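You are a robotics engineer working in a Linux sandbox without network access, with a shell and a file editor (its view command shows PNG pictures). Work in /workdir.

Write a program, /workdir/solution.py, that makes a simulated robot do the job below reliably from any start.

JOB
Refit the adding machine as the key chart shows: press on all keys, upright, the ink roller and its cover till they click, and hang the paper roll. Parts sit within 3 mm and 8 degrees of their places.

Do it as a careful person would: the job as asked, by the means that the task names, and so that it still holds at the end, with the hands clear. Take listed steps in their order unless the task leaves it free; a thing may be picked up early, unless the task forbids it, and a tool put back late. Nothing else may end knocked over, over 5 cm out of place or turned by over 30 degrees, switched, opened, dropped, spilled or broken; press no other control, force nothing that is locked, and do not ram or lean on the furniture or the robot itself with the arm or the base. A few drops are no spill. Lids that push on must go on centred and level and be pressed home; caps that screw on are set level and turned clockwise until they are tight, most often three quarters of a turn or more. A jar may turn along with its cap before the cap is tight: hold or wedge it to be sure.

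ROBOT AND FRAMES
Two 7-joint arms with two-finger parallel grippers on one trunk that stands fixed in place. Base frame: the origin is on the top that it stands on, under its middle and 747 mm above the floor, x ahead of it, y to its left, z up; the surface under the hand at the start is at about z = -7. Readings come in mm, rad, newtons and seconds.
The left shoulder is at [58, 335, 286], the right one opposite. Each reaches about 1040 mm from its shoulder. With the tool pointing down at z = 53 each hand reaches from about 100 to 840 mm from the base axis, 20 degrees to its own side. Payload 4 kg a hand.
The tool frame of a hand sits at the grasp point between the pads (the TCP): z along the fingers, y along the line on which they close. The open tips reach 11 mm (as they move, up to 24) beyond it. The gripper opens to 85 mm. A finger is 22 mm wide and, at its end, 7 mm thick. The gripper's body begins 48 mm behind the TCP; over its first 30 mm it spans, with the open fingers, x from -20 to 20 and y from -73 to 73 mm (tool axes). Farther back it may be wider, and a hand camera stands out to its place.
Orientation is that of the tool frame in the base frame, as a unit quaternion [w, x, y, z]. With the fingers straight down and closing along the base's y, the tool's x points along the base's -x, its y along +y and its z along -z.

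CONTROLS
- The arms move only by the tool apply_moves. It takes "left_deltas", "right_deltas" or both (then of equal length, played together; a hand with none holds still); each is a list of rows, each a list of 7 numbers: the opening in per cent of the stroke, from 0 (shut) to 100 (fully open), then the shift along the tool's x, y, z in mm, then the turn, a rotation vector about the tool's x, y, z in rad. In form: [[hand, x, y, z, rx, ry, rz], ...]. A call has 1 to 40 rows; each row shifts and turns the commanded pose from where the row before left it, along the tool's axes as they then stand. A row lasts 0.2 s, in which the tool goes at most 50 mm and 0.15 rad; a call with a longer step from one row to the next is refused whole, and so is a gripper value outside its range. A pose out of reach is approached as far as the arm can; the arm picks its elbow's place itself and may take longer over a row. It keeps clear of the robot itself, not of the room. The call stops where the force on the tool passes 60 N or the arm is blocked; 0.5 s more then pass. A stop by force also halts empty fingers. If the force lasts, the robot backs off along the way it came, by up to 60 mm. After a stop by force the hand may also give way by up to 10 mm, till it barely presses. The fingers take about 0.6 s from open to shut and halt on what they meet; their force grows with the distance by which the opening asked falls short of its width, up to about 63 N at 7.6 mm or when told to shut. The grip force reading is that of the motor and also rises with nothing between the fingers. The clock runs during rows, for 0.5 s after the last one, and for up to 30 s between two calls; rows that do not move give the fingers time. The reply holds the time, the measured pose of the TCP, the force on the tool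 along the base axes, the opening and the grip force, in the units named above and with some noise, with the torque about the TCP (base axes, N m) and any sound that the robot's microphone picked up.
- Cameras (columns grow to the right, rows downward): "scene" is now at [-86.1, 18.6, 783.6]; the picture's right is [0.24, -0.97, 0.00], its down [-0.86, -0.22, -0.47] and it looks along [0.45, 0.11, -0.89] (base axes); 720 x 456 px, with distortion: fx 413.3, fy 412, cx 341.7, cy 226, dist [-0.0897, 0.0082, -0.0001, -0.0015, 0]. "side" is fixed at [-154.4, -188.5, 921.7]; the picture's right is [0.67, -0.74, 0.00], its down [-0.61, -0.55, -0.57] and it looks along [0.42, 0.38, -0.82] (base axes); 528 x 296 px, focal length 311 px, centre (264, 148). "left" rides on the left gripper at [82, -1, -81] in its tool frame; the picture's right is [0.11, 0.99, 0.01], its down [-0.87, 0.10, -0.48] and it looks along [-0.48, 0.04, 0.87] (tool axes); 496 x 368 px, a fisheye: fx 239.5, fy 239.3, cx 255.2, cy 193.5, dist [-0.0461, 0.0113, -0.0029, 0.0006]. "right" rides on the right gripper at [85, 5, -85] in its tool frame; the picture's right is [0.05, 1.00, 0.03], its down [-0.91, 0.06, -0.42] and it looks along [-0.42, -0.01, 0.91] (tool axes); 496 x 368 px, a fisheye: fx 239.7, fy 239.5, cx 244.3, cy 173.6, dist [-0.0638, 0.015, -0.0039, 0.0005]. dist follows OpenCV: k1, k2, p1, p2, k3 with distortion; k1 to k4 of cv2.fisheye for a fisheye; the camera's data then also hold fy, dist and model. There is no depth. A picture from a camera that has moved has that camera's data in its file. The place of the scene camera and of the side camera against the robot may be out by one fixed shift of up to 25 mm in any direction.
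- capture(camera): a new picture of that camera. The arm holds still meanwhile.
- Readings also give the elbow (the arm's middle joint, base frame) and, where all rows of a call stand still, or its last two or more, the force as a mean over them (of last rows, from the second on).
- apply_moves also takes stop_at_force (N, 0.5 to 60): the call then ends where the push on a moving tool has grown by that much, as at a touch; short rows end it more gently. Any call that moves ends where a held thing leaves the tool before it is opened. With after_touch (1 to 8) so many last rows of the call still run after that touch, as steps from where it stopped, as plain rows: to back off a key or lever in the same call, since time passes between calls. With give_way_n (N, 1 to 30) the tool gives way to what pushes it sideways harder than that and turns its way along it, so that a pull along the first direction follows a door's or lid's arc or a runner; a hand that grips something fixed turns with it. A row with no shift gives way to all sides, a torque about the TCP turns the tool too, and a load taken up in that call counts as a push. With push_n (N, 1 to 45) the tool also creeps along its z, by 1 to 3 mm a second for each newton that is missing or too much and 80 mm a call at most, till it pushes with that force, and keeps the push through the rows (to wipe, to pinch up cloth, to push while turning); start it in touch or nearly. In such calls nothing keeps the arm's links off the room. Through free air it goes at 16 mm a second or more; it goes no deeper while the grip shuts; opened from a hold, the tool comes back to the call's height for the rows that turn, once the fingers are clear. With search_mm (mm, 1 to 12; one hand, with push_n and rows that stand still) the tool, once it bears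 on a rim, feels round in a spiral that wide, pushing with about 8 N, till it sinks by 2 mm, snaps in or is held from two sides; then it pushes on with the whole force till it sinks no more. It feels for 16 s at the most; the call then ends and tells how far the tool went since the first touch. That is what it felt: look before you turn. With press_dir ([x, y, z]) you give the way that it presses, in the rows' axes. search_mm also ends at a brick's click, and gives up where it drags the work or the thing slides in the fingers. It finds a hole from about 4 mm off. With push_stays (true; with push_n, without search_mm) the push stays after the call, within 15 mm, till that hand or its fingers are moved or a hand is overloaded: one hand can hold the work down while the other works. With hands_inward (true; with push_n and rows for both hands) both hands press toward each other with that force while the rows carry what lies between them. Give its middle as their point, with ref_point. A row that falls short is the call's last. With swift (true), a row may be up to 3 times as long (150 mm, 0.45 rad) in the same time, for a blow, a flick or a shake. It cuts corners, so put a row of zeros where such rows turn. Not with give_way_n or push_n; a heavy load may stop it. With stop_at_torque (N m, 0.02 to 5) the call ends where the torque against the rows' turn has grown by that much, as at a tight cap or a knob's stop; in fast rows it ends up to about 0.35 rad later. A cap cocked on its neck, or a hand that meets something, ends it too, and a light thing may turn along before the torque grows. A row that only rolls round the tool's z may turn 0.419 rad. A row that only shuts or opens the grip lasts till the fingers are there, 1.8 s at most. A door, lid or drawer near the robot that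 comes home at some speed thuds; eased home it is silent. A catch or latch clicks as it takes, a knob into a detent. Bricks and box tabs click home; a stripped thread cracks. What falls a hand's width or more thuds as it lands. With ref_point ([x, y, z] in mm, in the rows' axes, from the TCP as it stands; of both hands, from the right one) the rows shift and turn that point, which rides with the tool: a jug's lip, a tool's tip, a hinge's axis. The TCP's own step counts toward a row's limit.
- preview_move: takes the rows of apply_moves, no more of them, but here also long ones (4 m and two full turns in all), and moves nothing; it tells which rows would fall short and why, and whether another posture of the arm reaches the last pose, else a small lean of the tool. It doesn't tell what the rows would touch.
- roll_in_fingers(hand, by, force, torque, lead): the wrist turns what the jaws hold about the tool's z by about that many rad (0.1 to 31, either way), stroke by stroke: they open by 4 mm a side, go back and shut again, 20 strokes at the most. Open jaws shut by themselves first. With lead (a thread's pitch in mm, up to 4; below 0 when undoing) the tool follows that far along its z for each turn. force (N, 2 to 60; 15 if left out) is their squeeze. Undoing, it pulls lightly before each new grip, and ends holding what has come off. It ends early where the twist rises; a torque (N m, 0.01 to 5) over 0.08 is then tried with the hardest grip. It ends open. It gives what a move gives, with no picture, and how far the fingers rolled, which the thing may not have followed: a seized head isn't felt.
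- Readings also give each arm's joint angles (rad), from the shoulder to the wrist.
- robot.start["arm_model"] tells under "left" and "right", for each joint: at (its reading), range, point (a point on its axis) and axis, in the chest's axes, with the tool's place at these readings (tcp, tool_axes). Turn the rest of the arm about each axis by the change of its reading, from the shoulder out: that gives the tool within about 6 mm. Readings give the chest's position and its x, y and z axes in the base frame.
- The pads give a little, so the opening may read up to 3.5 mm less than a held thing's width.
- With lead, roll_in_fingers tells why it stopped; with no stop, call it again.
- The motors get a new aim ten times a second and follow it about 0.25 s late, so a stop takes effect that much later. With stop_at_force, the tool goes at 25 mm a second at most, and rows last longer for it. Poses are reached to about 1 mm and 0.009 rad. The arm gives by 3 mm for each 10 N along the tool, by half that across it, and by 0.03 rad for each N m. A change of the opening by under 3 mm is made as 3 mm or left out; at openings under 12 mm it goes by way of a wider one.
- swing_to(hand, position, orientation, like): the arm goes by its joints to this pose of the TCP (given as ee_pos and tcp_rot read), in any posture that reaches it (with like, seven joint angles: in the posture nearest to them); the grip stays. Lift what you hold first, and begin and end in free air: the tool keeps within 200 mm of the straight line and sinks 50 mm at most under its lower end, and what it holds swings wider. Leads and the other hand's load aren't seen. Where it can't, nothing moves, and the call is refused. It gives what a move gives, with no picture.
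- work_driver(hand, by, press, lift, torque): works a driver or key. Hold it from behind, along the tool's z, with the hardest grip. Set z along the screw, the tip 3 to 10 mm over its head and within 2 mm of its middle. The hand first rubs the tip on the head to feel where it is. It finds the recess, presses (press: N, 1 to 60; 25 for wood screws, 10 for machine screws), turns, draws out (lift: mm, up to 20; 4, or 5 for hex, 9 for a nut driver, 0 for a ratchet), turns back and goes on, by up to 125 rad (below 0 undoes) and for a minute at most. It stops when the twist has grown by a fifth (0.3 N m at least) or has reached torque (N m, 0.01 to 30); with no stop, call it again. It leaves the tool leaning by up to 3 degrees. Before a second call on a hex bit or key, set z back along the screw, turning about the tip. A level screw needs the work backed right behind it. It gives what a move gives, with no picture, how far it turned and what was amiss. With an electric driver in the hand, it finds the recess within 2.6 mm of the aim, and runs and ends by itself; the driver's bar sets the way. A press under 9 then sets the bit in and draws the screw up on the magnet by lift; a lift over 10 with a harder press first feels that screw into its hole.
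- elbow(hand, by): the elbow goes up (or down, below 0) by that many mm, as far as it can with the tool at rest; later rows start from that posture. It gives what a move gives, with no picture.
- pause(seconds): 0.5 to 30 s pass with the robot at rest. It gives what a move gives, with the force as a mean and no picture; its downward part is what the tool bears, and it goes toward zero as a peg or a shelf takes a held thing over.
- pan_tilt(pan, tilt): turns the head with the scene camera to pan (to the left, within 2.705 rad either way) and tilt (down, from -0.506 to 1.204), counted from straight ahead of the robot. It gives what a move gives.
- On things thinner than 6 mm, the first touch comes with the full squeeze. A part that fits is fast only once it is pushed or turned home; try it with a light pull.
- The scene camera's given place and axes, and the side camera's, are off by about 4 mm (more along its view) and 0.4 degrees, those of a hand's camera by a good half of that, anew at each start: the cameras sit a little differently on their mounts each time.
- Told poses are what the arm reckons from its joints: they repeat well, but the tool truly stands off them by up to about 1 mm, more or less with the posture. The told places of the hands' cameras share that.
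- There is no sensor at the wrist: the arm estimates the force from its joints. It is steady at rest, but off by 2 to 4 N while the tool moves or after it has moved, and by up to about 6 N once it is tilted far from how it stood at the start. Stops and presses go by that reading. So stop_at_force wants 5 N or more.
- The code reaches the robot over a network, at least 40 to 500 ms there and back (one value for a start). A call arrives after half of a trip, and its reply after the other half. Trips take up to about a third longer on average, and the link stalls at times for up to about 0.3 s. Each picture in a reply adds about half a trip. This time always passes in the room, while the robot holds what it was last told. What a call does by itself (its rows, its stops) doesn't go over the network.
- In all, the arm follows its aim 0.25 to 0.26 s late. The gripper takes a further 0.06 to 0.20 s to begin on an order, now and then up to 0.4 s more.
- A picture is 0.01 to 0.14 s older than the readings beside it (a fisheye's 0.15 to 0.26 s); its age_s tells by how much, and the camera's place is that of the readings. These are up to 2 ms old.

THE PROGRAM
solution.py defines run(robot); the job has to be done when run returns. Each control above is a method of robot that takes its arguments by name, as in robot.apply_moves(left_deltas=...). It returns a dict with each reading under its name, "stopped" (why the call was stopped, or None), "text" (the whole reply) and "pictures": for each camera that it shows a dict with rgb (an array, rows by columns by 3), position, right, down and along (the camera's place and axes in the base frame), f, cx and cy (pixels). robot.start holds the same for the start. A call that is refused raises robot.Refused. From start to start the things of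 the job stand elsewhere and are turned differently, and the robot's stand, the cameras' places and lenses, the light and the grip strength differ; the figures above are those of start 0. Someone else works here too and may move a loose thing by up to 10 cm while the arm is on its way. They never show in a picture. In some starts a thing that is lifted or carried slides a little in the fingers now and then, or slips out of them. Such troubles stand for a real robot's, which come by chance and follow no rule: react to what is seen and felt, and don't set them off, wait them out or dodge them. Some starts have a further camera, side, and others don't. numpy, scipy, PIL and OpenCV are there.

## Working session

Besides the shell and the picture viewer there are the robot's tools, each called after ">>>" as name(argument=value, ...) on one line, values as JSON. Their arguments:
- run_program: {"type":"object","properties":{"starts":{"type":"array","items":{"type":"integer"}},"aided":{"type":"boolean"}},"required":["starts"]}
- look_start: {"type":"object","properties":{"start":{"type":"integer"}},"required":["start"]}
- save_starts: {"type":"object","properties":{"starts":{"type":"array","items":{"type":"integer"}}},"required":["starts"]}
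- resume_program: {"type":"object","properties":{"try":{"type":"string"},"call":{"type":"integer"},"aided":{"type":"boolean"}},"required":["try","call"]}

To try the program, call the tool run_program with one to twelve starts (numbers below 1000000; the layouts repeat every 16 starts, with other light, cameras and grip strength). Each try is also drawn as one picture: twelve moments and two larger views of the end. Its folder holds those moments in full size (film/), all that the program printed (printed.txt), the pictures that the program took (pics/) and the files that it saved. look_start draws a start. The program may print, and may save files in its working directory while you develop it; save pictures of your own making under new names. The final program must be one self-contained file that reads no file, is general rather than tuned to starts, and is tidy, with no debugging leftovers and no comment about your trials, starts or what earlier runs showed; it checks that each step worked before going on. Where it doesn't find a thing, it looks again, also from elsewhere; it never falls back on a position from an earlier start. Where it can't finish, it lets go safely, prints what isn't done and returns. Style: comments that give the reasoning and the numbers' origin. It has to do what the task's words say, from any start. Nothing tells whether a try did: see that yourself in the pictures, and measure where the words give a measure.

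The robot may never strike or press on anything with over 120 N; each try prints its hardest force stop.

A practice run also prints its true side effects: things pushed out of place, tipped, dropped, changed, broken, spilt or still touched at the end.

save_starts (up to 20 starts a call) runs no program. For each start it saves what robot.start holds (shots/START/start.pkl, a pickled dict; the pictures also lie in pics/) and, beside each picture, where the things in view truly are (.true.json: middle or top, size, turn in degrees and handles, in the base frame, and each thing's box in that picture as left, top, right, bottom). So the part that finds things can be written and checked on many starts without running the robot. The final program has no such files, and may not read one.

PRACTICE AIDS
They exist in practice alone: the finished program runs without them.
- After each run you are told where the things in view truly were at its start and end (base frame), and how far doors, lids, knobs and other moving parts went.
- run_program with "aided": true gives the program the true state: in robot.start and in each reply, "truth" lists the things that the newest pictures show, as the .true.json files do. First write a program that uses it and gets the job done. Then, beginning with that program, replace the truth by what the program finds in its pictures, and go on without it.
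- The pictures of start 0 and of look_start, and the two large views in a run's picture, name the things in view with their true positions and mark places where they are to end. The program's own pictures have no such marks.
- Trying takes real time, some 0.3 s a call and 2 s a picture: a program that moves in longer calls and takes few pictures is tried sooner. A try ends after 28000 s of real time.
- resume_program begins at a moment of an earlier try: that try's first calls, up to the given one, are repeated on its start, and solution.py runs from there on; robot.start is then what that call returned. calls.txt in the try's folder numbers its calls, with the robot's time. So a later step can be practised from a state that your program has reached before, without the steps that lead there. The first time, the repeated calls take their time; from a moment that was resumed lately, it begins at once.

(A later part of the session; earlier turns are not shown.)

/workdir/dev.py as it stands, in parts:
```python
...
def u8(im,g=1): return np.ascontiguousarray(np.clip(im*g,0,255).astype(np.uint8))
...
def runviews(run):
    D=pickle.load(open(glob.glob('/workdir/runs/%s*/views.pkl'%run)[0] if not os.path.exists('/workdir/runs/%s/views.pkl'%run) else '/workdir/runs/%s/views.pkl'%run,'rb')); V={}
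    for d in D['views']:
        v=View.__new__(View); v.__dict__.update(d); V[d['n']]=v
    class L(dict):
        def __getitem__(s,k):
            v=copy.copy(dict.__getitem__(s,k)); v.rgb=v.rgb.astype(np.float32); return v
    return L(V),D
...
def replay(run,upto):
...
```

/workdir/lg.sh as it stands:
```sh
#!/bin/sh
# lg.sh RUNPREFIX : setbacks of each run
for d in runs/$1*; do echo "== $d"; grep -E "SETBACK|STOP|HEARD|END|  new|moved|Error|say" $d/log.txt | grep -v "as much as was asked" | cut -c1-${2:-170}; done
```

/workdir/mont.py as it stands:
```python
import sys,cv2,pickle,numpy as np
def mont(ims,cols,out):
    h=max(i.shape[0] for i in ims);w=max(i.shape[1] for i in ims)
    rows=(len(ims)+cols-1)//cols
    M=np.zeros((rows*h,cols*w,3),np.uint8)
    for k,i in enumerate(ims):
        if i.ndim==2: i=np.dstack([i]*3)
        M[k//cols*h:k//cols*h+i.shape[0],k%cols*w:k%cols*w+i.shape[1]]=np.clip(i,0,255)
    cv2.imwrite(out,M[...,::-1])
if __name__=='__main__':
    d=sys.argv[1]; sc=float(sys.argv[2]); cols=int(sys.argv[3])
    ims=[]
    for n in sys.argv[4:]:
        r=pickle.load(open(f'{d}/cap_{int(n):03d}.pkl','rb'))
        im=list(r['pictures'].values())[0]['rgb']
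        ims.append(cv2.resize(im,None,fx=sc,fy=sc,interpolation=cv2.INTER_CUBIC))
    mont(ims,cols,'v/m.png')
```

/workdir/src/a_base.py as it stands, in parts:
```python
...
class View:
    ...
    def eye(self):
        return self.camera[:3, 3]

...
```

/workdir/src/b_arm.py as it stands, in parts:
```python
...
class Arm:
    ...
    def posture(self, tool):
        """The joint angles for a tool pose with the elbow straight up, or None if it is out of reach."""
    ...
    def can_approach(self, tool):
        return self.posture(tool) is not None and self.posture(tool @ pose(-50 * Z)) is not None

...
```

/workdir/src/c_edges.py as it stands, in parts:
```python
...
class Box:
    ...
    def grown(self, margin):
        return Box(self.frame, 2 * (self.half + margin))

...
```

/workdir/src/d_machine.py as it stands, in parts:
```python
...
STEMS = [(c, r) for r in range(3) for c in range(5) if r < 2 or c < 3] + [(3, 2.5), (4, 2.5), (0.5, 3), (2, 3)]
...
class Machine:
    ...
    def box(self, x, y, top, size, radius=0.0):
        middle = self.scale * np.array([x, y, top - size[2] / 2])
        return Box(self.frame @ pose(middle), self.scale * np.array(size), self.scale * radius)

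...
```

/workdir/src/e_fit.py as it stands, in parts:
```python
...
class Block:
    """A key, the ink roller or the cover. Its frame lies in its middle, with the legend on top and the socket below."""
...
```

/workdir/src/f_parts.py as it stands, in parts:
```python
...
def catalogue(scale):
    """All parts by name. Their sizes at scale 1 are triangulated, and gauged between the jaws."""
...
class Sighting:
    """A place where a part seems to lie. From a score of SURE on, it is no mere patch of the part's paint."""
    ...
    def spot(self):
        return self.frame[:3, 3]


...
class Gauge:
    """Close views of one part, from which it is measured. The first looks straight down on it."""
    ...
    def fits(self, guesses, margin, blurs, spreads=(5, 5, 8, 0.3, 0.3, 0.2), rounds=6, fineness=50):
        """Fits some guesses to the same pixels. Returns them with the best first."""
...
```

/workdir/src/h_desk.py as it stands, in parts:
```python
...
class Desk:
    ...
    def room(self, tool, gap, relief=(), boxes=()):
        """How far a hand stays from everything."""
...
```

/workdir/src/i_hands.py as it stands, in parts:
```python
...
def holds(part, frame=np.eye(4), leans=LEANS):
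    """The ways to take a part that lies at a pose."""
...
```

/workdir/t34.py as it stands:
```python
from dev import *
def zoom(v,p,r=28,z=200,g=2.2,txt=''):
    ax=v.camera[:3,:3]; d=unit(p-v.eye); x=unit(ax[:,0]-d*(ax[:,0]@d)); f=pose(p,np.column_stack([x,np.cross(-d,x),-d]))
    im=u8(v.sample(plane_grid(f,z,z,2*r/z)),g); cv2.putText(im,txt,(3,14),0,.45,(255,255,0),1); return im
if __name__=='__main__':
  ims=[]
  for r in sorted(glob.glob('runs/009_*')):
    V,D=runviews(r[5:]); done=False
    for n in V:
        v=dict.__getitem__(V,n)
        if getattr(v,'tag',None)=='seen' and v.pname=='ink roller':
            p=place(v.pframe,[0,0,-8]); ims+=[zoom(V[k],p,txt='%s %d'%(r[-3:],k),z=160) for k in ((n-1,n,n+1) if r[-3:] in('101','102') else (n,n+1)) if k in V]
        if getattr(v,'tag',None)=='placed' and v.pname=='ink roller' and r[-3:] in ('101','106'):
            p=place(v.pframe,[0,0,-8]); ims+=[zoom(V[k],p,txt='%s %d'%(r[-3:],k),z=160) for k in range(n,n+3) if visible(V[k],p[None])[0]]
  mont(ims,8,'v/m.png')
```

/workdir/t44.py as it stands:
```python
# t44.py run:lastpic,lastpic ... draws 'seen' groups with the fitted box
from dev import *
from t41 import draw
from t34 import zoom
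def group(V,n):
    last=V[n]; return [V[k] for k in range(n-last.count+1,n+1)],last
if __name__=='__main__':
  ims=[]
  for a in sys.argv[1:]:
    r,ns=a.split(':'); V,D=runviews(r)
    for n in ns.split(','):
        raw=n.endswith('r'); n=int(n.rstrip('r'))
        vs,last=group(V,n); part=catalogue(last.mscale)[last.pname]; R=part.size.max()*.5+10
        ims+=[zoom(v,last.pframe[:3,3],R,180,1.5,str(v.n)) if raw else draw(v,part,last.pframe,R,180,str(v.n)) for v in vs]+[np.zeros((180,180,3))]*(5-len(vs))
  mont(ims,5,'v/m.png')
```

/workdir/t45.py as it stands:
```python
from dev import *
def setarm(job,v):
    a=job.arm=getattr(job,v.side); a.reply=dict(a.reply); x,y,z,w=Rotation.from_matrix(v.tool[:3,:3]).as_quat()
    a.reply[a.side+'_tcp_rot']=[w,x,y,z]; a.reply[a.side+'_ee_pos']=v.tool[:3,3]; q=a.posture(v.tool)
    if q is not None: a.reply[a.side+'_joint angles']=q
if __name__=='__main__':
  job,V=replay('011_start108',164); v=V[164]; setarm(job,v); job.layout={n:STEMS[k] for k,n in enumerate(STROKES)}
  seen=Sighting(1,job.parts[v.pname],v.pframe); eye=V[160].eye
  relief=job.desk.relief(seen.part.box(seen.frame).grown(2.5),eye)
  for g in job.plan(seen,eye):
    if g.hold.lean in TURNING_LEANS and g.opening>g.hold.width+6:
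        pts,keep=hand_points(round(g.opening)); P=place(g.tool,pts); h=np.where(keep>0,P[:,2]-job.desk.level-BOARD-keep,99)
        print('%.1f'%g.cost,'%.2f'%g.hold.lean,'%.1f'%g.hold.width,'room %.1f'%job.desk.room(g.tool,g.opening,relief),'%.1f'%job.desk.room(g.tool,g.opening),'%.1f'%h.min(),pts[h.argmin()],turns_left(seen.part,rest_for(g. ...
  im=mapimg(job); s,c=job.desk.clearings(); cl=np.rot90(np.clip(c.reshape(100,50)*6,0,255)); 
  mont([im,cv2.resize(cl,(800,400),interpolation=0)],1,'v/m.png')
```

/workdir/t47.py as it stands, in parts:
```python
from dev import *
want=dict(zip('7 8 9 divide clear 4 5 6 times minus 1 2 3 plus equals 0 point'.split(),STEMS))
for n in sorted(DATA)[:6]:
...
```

>>> run_program(starts=[101,102,99,108], aided=true)

```text
start 101: the program ran to its end; ended at 2505 s after 1251 calls; force stops 0; side effects: none; picture: runs/013_start101/film.png
truly, at the start (base frame, mm): adding machine middle [311.0, 122.0, 39.0], turned -89.0 degrees; paper roll middle [406.0, -201.0, 30.0], turned -90.0 degrees; seven keycap middle [287.0, 388.0, 13.0], turned 176.0 degrees; eight keycap middle [105.0, 398.0, 5.0], turned 167.0 degrees; nine keycap middle [284.0, 437.0, 13.0], turned -139.0 degrees; divide keycap middle [286.0, -227.0, 13.0], turned -83.0 degrees; clear keycap middle [418.0, 427.0, 13.0], turned -19.0 degrees; four keycap middle [204.0, 456.0, 13.0], turned 141.0 degrees; five keycap middle [229.0, 373.0, 13.0], turned -67.0 degrees; six keycap middle [117.0, 273.0, 5.0], turned 2.0 degrees; times keycap middle [332.0, 423.0, 13.0], turned 93.0 degrees; minus keycap middle [290.0, 336.0, 13.0], turned 8.0 degrees; one keycap middle [235.0, 425.0, 13.0], turned -126.0 degrees; two keycap middle [151.0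, -251.0, 5.0], turned -2.0 degrees; three keycap middle [249.0, -263.0, 13.0], turned 83.0 degrees; plus keycap middle [214.0, -159.0, 13.0], turned 66.0 degrees
truly, at the end (base frame, mm): adding machine middle [311.0, 122.0, 39.0], turned -89.0 degrees; paper roll middle [406.0, -201.0, 30.0], turned -90.0 degrees; seven keycap middle [271.0, 172.0, 38.0], turned -89.0 degrees; eight keycap middle [105.0, 398.0, 5.0], turned 167.0 degrees; nine keycap middle [272.0, 121.0, 38.0], turned -89.0 degrees; divide keycap middle [272.0, 96.0, 38.0], turned -90.0 degrees; clear keycap middle [272.0, 70.0, 38.0], turned -89.0 degrees; four keycap middle [246.0, 172.0, 38.0], turned -90.0 degrees; five keycap middle [246.0, 147.0, 38.0], turned -89.0 degrees; six keycap middle [246.0, 121.0, 38.0], turned -90.0 degrees; times keycap middle [247.0, 96.0, 38.0], turned -90.0 degrees; minus keycap middle [247.0, 70.0, 38.0], turned -88.0 degrees; one keycap middle [220.0, 172.0, 38.0], turned -89.0 degrees; two keycap middle [221.0, 146.0, 38.0], turned -90.0 degrees; three keycap middle [221.0, 121.0, 38.0], turned -89.0 degrees; plus keycap middle [208.0, 95.0, 38.0], turned -90.0 degrees
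Not fitted: 8, ink roller, cover, paper roll.

start 102: the program ran to its end; ended at 1902 s after 1048 calls; force stops 0; side effects: none; picture: runs/013_start102/film.png
truly, at the start (base frame, mm): adding machine middle [332.0, 93.0, 34.0], turned -91.0 degrees; paper roll middle [430.0, -182.0, 24.0], turned 85.0 degrees; seven keycap middle [406.0, 267.0, 1.0], turned -178.0 degrees; eight keycap middle [158.0, 322.0, 1.0], turned 149.0 degrees; nine keycap middle [201.0, 291.0, 1.0], turned 149.0 degrees; divide keycap middle [195.0, 410.0, 1.0], turned 127.0 degrees; clear keycap middle [241.0, 266.0, 5.0], turned 98.0 degrees; four keycap middle [184.0, 366.0, 1.0], turned -88.0 degrees; five keycap middle [169.0, -184.0, 1.0], turned -143.0 degrees; six keycap middle [336.0, -159.0, 9.0], turned 148.0 degrees; times keycap middle [268.0, -295.0, 9.0], turned -128.0 degrees; minus keycap middle [338.0, 381.0, 9.0], turned -69.0 degrees; one keycap middle [164.0, 274.0, 1.0], turned 94.0 degrees; two keycap middle [310.0, 416.0, 9.0], turned -140.0 degrees; three keycap middle [445.0, 384.0, 9.0], turned -144.0 degrees; plus keycap middle [361.0, -232.0, 9.0], turned -20.0 degrees
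truly, at the end (base frame, mm): adding machine middle [332.0, 93.0, 34.0], turned -90.0 degrees; paper roll middle [451.0, 92.0, 62.0], turned -90.0 degrees; seven keycap middle [295.0, 141.0, 32.0], turned -90.0 degrees; eight keycap middle [295.0, 117.0, 32.0], turned -90.0 degrees; nine keycap middle [295.0, 93.0, 32.0], turned -91.0 degrees; divide keycap middle [294.0, 69.0, 32.0], turned -90.0 degrees; clear keycap middle [294.0, 44.0, 32.0], turned -90.0 degrees; four keycap middle [271.0, 142.0, 32.0], turned -90.0 degrees; five keycap middle [270.0, 117.0, 32.0], turned -92.0 degrees; six keycap middle [270.0, 93.0, 32.0], turned -92.0 degrees; times keycap middle [270.0, 69.0, 32.0], turned -89.0 degrees; minus keycap middle [270.0, 44.0, 32.0], turned -90.0 degrees; one keycap middle [246.0, 142.0, 32.0], turned -91.0 degrees; two keycap middle [246.0, 118.0, 32.0], turned -90.0 degrees; three keycap middle [246.0, 93.0, 32.0], turned -90.0 degrees; plus keycap middle [234.0, 69.0, 32.0], turned -91.0 degrees
All parts are fitted.

start 99: the program ran to its end; ended at 1828 s after 1028 calls; force stops 0; side effects: none; picture: runs/013_start99/film.png
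truly, at the start (base frame, mm): adding machine middle [336.0, 84.0, 39.0], turned -117.0 degrees; paper roll middle [346.0, -245.0, 29.0], turned 77.0 degrees; seven keycap middle [358.0, 385.0, 12.0], turned 98.0 degrees; eight keycap middle [205.0, 403.0, 4.0], turned 95.0 degrees; nine keycap middle [223.0, 332.0, 4.0], turned -130.0 degrees; divide keycap middle [446.0, 223.0, 12.0], turned -177.0 degrees; clear keycap middle [250.0, 415.0, 4.0], turned -107.0 degrees; four keycap middle [305.0, 357.0, 12.0], turned -94.0 degrees; five keycap middle [127.0, -276.0, 10.0], turned 53.0 degrees; six keycap middle [190.0, 251.0, 4.0], turned -10.0 degrees; times keycap middle [296.0, 330.0, 12.0], turned 6.0 degrees; minus keycap middle [118.0, -229.0, 4.0], turned -102.0 degrees; one keycap middle [272.0, 261.0, 12.0], turned 151.0 degrees; two keycap middle [118.0, -188.0, 4.0], turned -93.0 degrees; three keycap middle [514.0, 390.0, 12.0], turned -127.0 degrees; plus keycap middle [469.0, 357.0, 12.0], turned 164.0 degrees
truly, at the end (base frame, mm): adding machine middle [336.0, 84.0, 39.0], turned -117.0 degrees; paper roll middle [449.0, 27.0, 69.0], turned -117.0 degrees; seven keycap middle [324.0, 148.0, 37.0], turned -117.0 degrees; eight keycap middle [312.0, 125.0, 37.0], turned -117.0 degrees; nine keycap middle [300.0, 102.0, 37.0], turned -117.0 degrees; divide keycap middle [289.0, 79.0, 37.0], turned -116.0 degrees; clear keycap middle [277.0, 56.0, 37.0], turned -117.0 degrees; four keycap middle [301.0, 160.0, 37.0], turned -117.0 degrees; five keycap middle [289.0, 137.0, 37.0], turned -117.0 degrees; six keycap middle [277.0, 114.0, 37.0], turned -118.0 degrees; times keycap middle [265.0, 90.0, 37.0], turned -117.0 degrees; minus keycap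 middle [254.0, 67.0, 37.0], turned -117.0 degrees; one keycap middle [277.0, 172.0, 37.0], turned -117.0 degrees; two keycap middle [266.0, 148.0, 37.0], turned -117.0 degrees; three keycap middle [254.0, 125.0, 37.0], turned -118.0 degrees; plus keycap middle [231.0, 108.0, 37.0], turned -117.0 degrees
All parts are fitted.

start 108: the program ran to its end; ended at 1793 s after 916 calls; force stops 0; side effects: none; picture: runs/013_start108/film.png
truly, at the start (base frame, mm): adding machine middle [300.0, 67.0, 30.0], turned 62.0 degrees; paper roll middle [352.0, -199.0, 22.0], turned 84.0 degrees; seven keycap middle [420.0, 455.0, 7.0], turned 161.0 degrees; eight keycap middle [279.0, 306.0, 7.0], turned 9.0 degrees; nine keycap middle [228.0, 358.0, 7.0], turned -143.0 degrees; divide keycap middle [137.0, 393.0, -1.0], turned -88.0 degrees; clear keycap middle [254.0, -157.0, 7.0], turned -68.0 degrees; four keycap middle [326.0, 422.0, 7.0], turned -100.0 degrees; five keycap middle [149.0, -188.0, -1.0], turned -31.0 degrees; six keycap middle [408.0, 318.0, 7.0], turned 15.0 degrees; times keycap middle [159.0, 482.0, -1.0], turned 47.0 degrees; minus keycap middle [224.0, 287.0, 7.0], turned 87.0 degrees; one keycap middle [205.0, 485.0, -1.0], turned 125.0 degrees; two keycap middle [147.0, -243.0, -1.0], turned 84.0 degrees; three keycap middle [267.0, 379.0, 7.0], turned -145.0 degrees; plus keycap middle [262.0, -117.0, -1.0], turned 83.0 degrees
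truly, at the end (base frame, mm): adding machine middle [300.0, 67.0, 30.0], turned 62.0 degrees; paper roll middle [353.0, -199.0, 22.0], turned 83.0 degrees; seven keycap middle [310.0, 9.0, 29.0], turned 62.0 degrees; eight keycap middle [321.0, 30.0, 29.0], turned 62.0 degrees; nine keycap middle [332.0, 50.0, 29.0], turned 62.0 degrees; divide keycap middle [343.0, 71.0, 29.0], turned 62.0 degrees; clear keycap middle [354.0, 92.0, 29.0], turned 62.0 degrees; four keycap middle [331.0, -2.0, 29.0], turned 62.0 degrees; five keycap middle [342.0, 19.0, 29.0], turned 62.0 degrees; six keycap middle [353.0, 40.0, 29.0], turned 62.0 degrees; times keycap middle [363.0, 60.0, 29.0], turned 62.0 degrees; minus keycap middle [374.0, 81.0, 29.0], turned 62.0 degrees; one keycap middle [352.0, -13.0, 29.0], turned 62.0 degrees; two keycap middle [362.0, 8.0, 29.0], turned 63.0 degrees; three keycap middle [373.0, 29.0, 29.0], turned 62.0 degrees; plus keycap middle [394.0, 44.0, 29.0], turned 62.0 degrees
Stopped: the point could not be set down.
Not fitted: point, ink roller, cover, paper roll.
```

```bash
cd /workdir; ./lg.sh 013 120 | head -60; grep -E "ways|seen point|grasp|set down|gap|confirmed" runs/013_start108/log.txt | tail -19 | cut -c1-170
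```

```text
== runs/013_start101
98 c40 p14    say One look was left out: the right hand finds no place to look from.
869 c418 p84 SETBACK there is no room yet to grip the 8 [128.7 426.1  90.8] 85.30 
1163 c575 p109 SETBACK there is no room yet to grip the 8 [122.8 433.7  93.4] 85.30 
1682 c853 p154 SETBACK there is no room yet to grip the 8 [130.6 427.2  92.3] 85.30 
1695 c862 p156 SETBACK there is no room yet to grip the 8 [130.9 427.   92.2] 85.30 
1707 c871 p158 SETBACK there is no room yet to grip the 8 [130.7 426.5  92. ] 85.30 
1718 c875 p159 SETBACK the 0 is not where it was seen [438.5 218.5  95.5] 85.30 
1723 c877 p160 SETBACK the point is not where it was seen [485.2 288.9  72.5] 85.30 
1730 c881 p162 machine moved [0.38 0.36 0.57] 0.03
1799 c910 p172 machine moved [-0.51 -0.88 -0.51] 0.04
1857 c936 p182 SETBACK there is no room yet to grip the 8 [130.7 428.4  92.7] 85.30 
1868 c943 p184 SETBACK there is no room yet to grip the 8 [131.4 427.7  92.3] 85.30 
1878 c950 p186 SETBACK there is no room yet to grip the 8 [131.2 428.1  91.8] 85.30 
1889 c959 p188 SETBACK there is no room yet to grip the 8 [131.  428.4  93. ] 85.30 
1900 c968 p190 SETBACK there is no room yet to grip the 8 [130.9 428.2  91.8] 85.30 
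1909 c971 p191 SETBACK the 8 is not where it was seen [485.3 287.3  73.7] 85.30 
1922 c976 p192 SETBACK the 8 is not where it was seen [ 203.2 -365.3  100.7] 85.30 
1927 c978 p193 SETBACK the 8 is not where it was seen [ 489.9 -257.2   70.4] 85.30 
1935 c982 p195 machine moved [0.26 0.15 0.1 ] 0.01
2000 c1009 p205 machine moved [0.34 0.9  0.51] 0.03
2059 c1035 p215 SETBACK there is no room yet to grip the 8 [122.9 434.6  93.7] 85.30 
2070 c1043 p217 SETBACK there is no room yet to grip the 8 [122.6 433.9  92.6] 85.30 
2080 c1052 p219 SETBACK there is no room yet to grip the 8 [123.2 433.6  93.3] 85.30 
2091 c1061 p221 SETBACK there is no room yet to grip the 8 [122.3 433.1  93.3] 85.30 
2102 c1070 p223 SETBACK there is no room yet to grip the 8 [123.4 433.7  93.8] 85.30 
2114 c1074 p224 SETBACK the 8 is not where it was seen [454.5 166.   73.5] 85.30 
2131 c1080 p225 SETBACK the 8 is not where it was seen [ 173.5 -402.3  108.5] 85.30 
2136 c1082 p226 SETBACK the 8 is not where it was seen [ 490.  -256.1   68.6] 85.30 
2147 c1088 p228 machine moved [-0.68 -1.15 -0.62] 0.02
2191 c1106 p234    say One look was left out: the right hand finds no place to look from.
2217 c1117 p237 machine moved [0.86 1.15 0.35] 0.00
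2278 c1145 p247 SETBACK there is no room yet to grip the 8 [122.4 432.9  93.5] 85.30 
2288 c1152 p249 SETBACK there is no room yet to grip the 8 [122.4 434.1  93.5] 85.30 
2298 c1161 p251 SETBACK there is no room yet to grip the 8 [122.3 434.2  92.3] 85.30 
2309 c1170 p253 SETBACK there is no room yet to grip the 8 [123.7 434.1  93.1] 85.30 
2320 c1179 p255 SETBACK there is no room yet to grip the 8 [122.3 433.   93. ] 85.30 
2363 c1197 p260 SETBACK there is no room yet to grip the 8 [424.3 225.8  83.1] 85.30 
2378 c1201 p261 SETBACK the 8 is not where it was seen [491.2 287.8  73.7] 85.30 
2383 c1204 p262   new []
2388 c1206 p263   new []
2401 c1211 p264   new [('8', 0.41, 493, 225, 9)]
2406 c1213 p265 SETBACK the 8 is not where it was seen [455.2 171.4  72.9] 85.30 
2411 c1216 p266   new [('8', 0.42, 494, 223, 9)]
2447 c1232 p271 SETBACK the 8 did not show in all views [423.3 225.9  82.8] 85.30 
2458 c1235 p272   new [('8', 0.4, 495, 226, 9)]
2464 c1237 p273 SETBACK the 8 is not where it was seen [485.6 291.   72.7] 85.30 
2470 c1240 p274   new []
2474 c1242 p275   new []
2488 c1247 p276   new [('8', 0.41, 494, 223, 9)]
2501 c1250 p276 SETBACK the right hand finds no place to look from [ 375.5 -427.3  299.5] 85.30 
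2501 c1250 p276 SETBACK the right hand finds no place to look from [ 375.5 -427.3  299.5] 85.30 
2505 c1251 p276 END real 1794 cpu 219 q3 1.03 elbow y 508.90 missing ['8', 'ink roller', 'cover', 'paper roll']
== runs/013_start102
89 c39 p14    say One look was left out: the right hand finds no place to look from.
1705 c957 p173 SETBACK the cover did not show in all views [ 321.6 -294.8   84.4] 85.10 
1718 c961 p174   new [('cover', 0.91, 360, -337, 13)]
1902 c1048 p192 END real 1449 cpu 130 q3 1.01 elbow y 469.00 missing []
== runs/013_start108
289 c128 p37 SETBACK the times has been moved [163.3 487.5  38.4] 26.90 
1502 c791 p147 grasp 0.73 17.65 26.65 lean 0 [  1.1  281.08  25.13  -0.     0.    -0.08]
1515 c798 p148   gap 17.60 17.65 67.90 [-0.28 -0.18  0.03]
1588 c836 p157   ways [(-0.15, 'point', 0.9, -0.4, 0.0), (-0.15, 'point', 0.9, -0.4, 0.0), (-0.3, 'point', -0.9, 0.4, -0.0), (-0.3, 'point', -0.9, 0.4, -0.0)]
1599 c839 p158   ways 6 [(0.28, 'point', 0.9, -0.4, 0.0), (0.28, 'point', 0.9, -0.4, 0.0), (-0.11, 'point', -0.9, 0.4, -0.0), (-0.12, 'point', -0.9, 0.4, -0.0)]
1599 c839 p158   confirmed 0.57 [1.   0.91 1.   0.85 0.84 0.83]
1599 c839 p158 seen point 0.47 1.00 [470.19 256.84   8.11] 18.05 tilt 90.00
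1631 c854 p163   ways [(0.74, 'point', 0.9, -0.4, 0.0), (0.74, 'point', 0.9, -0.4, 0.0), (-0.31, 'point', -0.9, 0.4, -0.0), (-0.31, 'point', -0.9, 0.4, -0.0)]
1631 c854 p163   confirmed 0.55 [1.   0.92 0.82 0.89 0.95]
1631 c854 p163 seen point 0.45 1.00 [470.18 256.63   8.11] 49.90 tilt 90.00
1631 c854 p163 grasp 13.24 13.93 18.93 lean -0.45 [ -0.2  414.75  29.51   0.43  -0.12  -1.83]
1652 c862 p164   gap 14.10 13.93 64.20 [-0.2   0.21  0.21]
1675 c871 p165 set down point True [0.4  0.17 7.09] [411.   305.     1.65] 1
1713 c889 p170   ways [(2.84, 'point', -0.8, -0.6, -0.2), (2.82, 'point', -0.8, -0.6, -0.2), (-0.05, 'point', 0.8, 0.6, 0.2), (-0.06, 'point', 0.8, 0.6, 0.2)]
1713 c889 p170   confirmed 0.62 [1.   0.78 0.68 0.7  0.73]
1713 c889 p170 seen point 0.47 1.00 [411.04 304.65  15.8 ] 128.82 tilt 90.00
1713 c889 p170 grasp 8.59 17.65 26.65 lean 0.96 [ -0.12 336.2   28.06   0.69  -0.67  -5.49]
1743 c900 p171   gap 17.60 17.65 67.40 [ 0.09  0.09 -0.46]
    raise Setback(f"the {part.name} could not be set down")
<run_path>.Setback: the point could not be set down
```

```bash
cd /workdir && grep -hE -A1 "confirmed" runs/013_start102/log.txt runs/013_start99/log.txt | grep -v "^--" | cut -c1-120; grep -A3 "^1743" runs/013_start108/log.txt | cut -c1-150 | head -5; grep -c preview runs/013_start101/log.txt;  grep preview runs/013_start101/log.txt | awk '$1>1690 && $1<1710' | cut -c1-260; cat > t48.py <<'EOF'
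from dev import *
from t45 import setarm
job,V=replay('013_start101',158); v=V[158]; setarm(job,v); job.layout={n:STEMS[k] for k,n in enumerate('7 8 9 divide clear 4 5 6 times minus 1 2 3 plus equals 0 point'.split())}
seen=Sighting(1,job.parts[v.pname],v.pframe); eye=V[157].eye
relief=job.desk.relief(seen.part.box(seen.frame).grown(2.5),eye)
print(job.arm.limits,job.arm.hand,job.arm.shoulder,job.arm.upper,job.arm.fore)
for h in holds(seen.part,seen.frame):
    tool=seen.frame@h.tool
    if job.arm.posture(tool) is not None: print(h.lean,tool[:3,2],job.arm.can_approach(tool),'%.1f %.1f'%(job.desk.room(tool,h.width+5,relief),job.desk.room(tool,h.width+5)),job.arm.posture(tool))
mont([u8(V[157].rgb,1.3),u8(V[158].rgb,1.3)],2,'v/m.png')
EOF
python t48.py
```

```text
1542 c874 p156   confirmed 0.63 [1. 1. 1. 1. 1. 1.]
1542 c874 p156 seen ink roller 0.96 1.00 [ 233.59 -113.02   11.01] 71.47 tilt 24.68
1627 c913 p165   confirmed 0.68 [1. 1. 1. 1. 1. 1. 1.]
1627 c913 p165 seen ink roller 0.90 1.00 [347.77 -47.48   7.54] 72.15 tilt 0.00
1705 c957 p173   confirmed 0.21 [1. 1. 1. 1. 1.]
1705 c957 p173 seen cover 0.89 0.42 [ 357.95 -327.47   22.52] 109.45 tilt 8.64
1747 c975 p179   confirmed 0.47 [1. 1. 1. 1. 1.]
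1747 c975 p179 seen cover 0.85 0.94 [ 358.23 -331.85   20.89] 107.29 tilt 0.00
1833 c1016 p187   confirmed 0.53 [1.   0.95 1.   0.99 1.  ]
1833 c1016 p187 seen paper roll 0.88 1.00 [ 430.25 -181.96   30.26] 85.12 tilt 0.01
1309 c764 p146   confirmed 0.84 [0.99 0.55 0.73 0.58 1.  ]
1309 c764 p146 seen 5 0.79 1.00 [ 127.05 -275.21   12.85] 50.60 tilt 28.04
1448 c839 p162   confirmed 0.62 [1.   0.97 0.94 0.8  0.97 0.62]
1448 c839 p162 seen ink roller 0.96 1.00 [ 280.42 -276.17   16.35] 123.45 tilt 0.00
1529 c878 p171   confirmed 0.67 [1.   1.   0.69 1.   1.   1.   0.59]
1529 c878 p171 seen ink roller 0.91 1.00 [363.42 -95.4    7.91] 169.45 tilt 0.00
1602 c917 p179   confirmed 0.50 [1. 1. 1. 1. 1.]
1602 c917 p179 seen cover 0.91 0.99 [ 250.59 -330.9    22.22] 123.60 tilt 0.00
1672 c953 p186   confirmed 0.46 [1. 1. 1. 1. 1.]
1672 c953 p186 seen cover 0.88 0.91 [107.48 129.39  13.85] 12.39 tilt 0.00
1759 c997 p194   confirmed 0.58 [1.   0.94 0.86 1.   1.  ]
1759 c997 p194 seen paper roll 0.86 1.00 [ 347.25 -244.75   32.88] 76.76 tilt 0.15
1743 c900 p171   gap 17.60 17.65 67.40 [ 0.09  0.09 -0.46]
1763 c906 p171    STOP stopped in row 30 (left hand): the arm was blocked (upper arm on something outside); the commanded pose is now the measured one
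1763 c906 p171 SETBACK stopped in row 30 (left hand): the arm was blocked (upper arm on something outside); the commanded pose is now the measured one
1765 c907 p171    STOP stopped in row 5 (left hand): the arm was blocked (upper arm on something outside); the commanded pose is now the measured one
22
1695 c861 p156    preview left hand would fall short: row 12 (row 12: the arm would meet the robot's body; short by 95.0 mm and 0.0 rad; no clear posture reaches the last pose from here)
1695 c862 p156    preview left hand would fall short: row 12 (row 12: the arm would meet the robot's body; short by 95.0 mm and 0.0 rad; no clear posture reaches the last pose from here)
1707 c870 p158    preview left hand would fall short: row 12 (row 12: the arm would meet the robot's body; short by 94.0 mm and 0.0 rad; no clear posture reaches the last pose from here)
1707 c871 p158    preview left hand would fall short: row 12 (row 12: the arm would meet the robot's body; short by 94.0 mm and 0.0 rad; no clear posture reaches the last pose from here)
[3.05 2.2  3.05 2.53 3.05 2.04 3.05] 309.50008077543373 [ 59.8 330.  285.8] 420.7528847197604 314.39505403234324
-0.72 [-0.64  0.16 -0.75] True -6.7 -3.3 [-0.06  0.82  0.    2.49  0.38  0.57 -0.09]
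-0.6 [-0.13 -0.55 -0.83] True -17.7 -17.7 [-1.22  0.72  0.    2.47 -0.11  0.55  0.01]
-0.72 [-0.16 -0.64 -0.75] True -46.9 -46.9 [-1.24  0.8   0.    2.37 -0.1   0.69  0.  ]
```

View /workdir/v/m.png

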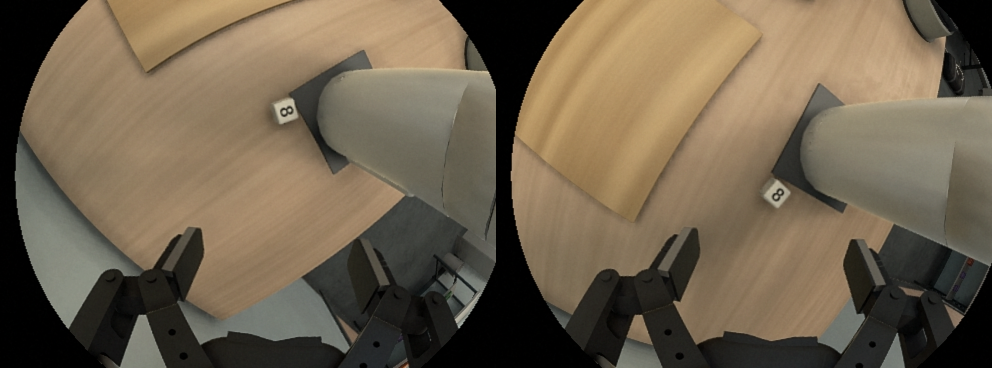

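```bash
cd /workdir && cat > t49.py <<'EOF'
from dev import *
from t44 import group
from scipy.optimize import minimize
name=sys.argv[1]; G=[]
for r in ('013_start102','013_start99'):
    V,D=runviews(r)
    for n in V:
        v=dict.__getitem__(V,n)
        if getattr(v,'tag',0)=='seen' and v.pname==name and v.pframe[2,2]>.999: G.append(group(V,n))
def cost(size,rad):
    out=[]
    for vs,l in G:
        p=Block(name,l.mscale*np.array(size),rad,None); f=Gauge(vs[:5]).fits([Sighting(0,p,l.pframe)],4,(0,),[5,5,8,0,0,.2],rounds=4)[0]
        out.append((-f.score,f.spot[2]-l.mframe[2,3]-p.size[2]/2))
    return np.array(out)
size=catalogue(1)[name].size.copy(); rad=catalogue(1)[name].radius
x=np.array([*size,rad])
for step in (1,.5):
    for k in range(4):
        c=[cost((x+d*step*np.eye(4)[k])[:3],max(.05,(x+d*step*np.eye(4)[k])[3]))[:,0].mean() for d in (-1,0,1)]
        x[k]+=step*np.clip((c[0]-c[2])/2/max(c[0]+c[2]-2*c[1],1e-6),-1,1)
    print(x,cost(x[:3],max(x[3],.05)).T)
EOF
(python t49.py cover & python t49.py "ink roller"; wait); python t44.py 013_start102:173,179
```

```text
[29.85 17.72 16.04  2.88] [[ 0.89  0.96  0.95]
 [-0.12  8.29 -0.14]]
[29.66 17.63 16.39  3.  ] [[ 0.88  0.96  0.95]
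 [-0.36  8.05 -0.39]]
[84.51 48.36 29.    1.64] [[ 0.62  0.82  0.73]
 [ 7.29  7.64 -0.64]]
[84.01 47.94 28.5   1.27] [[ 0.61  0.81  0.72]
 [ 7.63  7.99 -0.28]]
```

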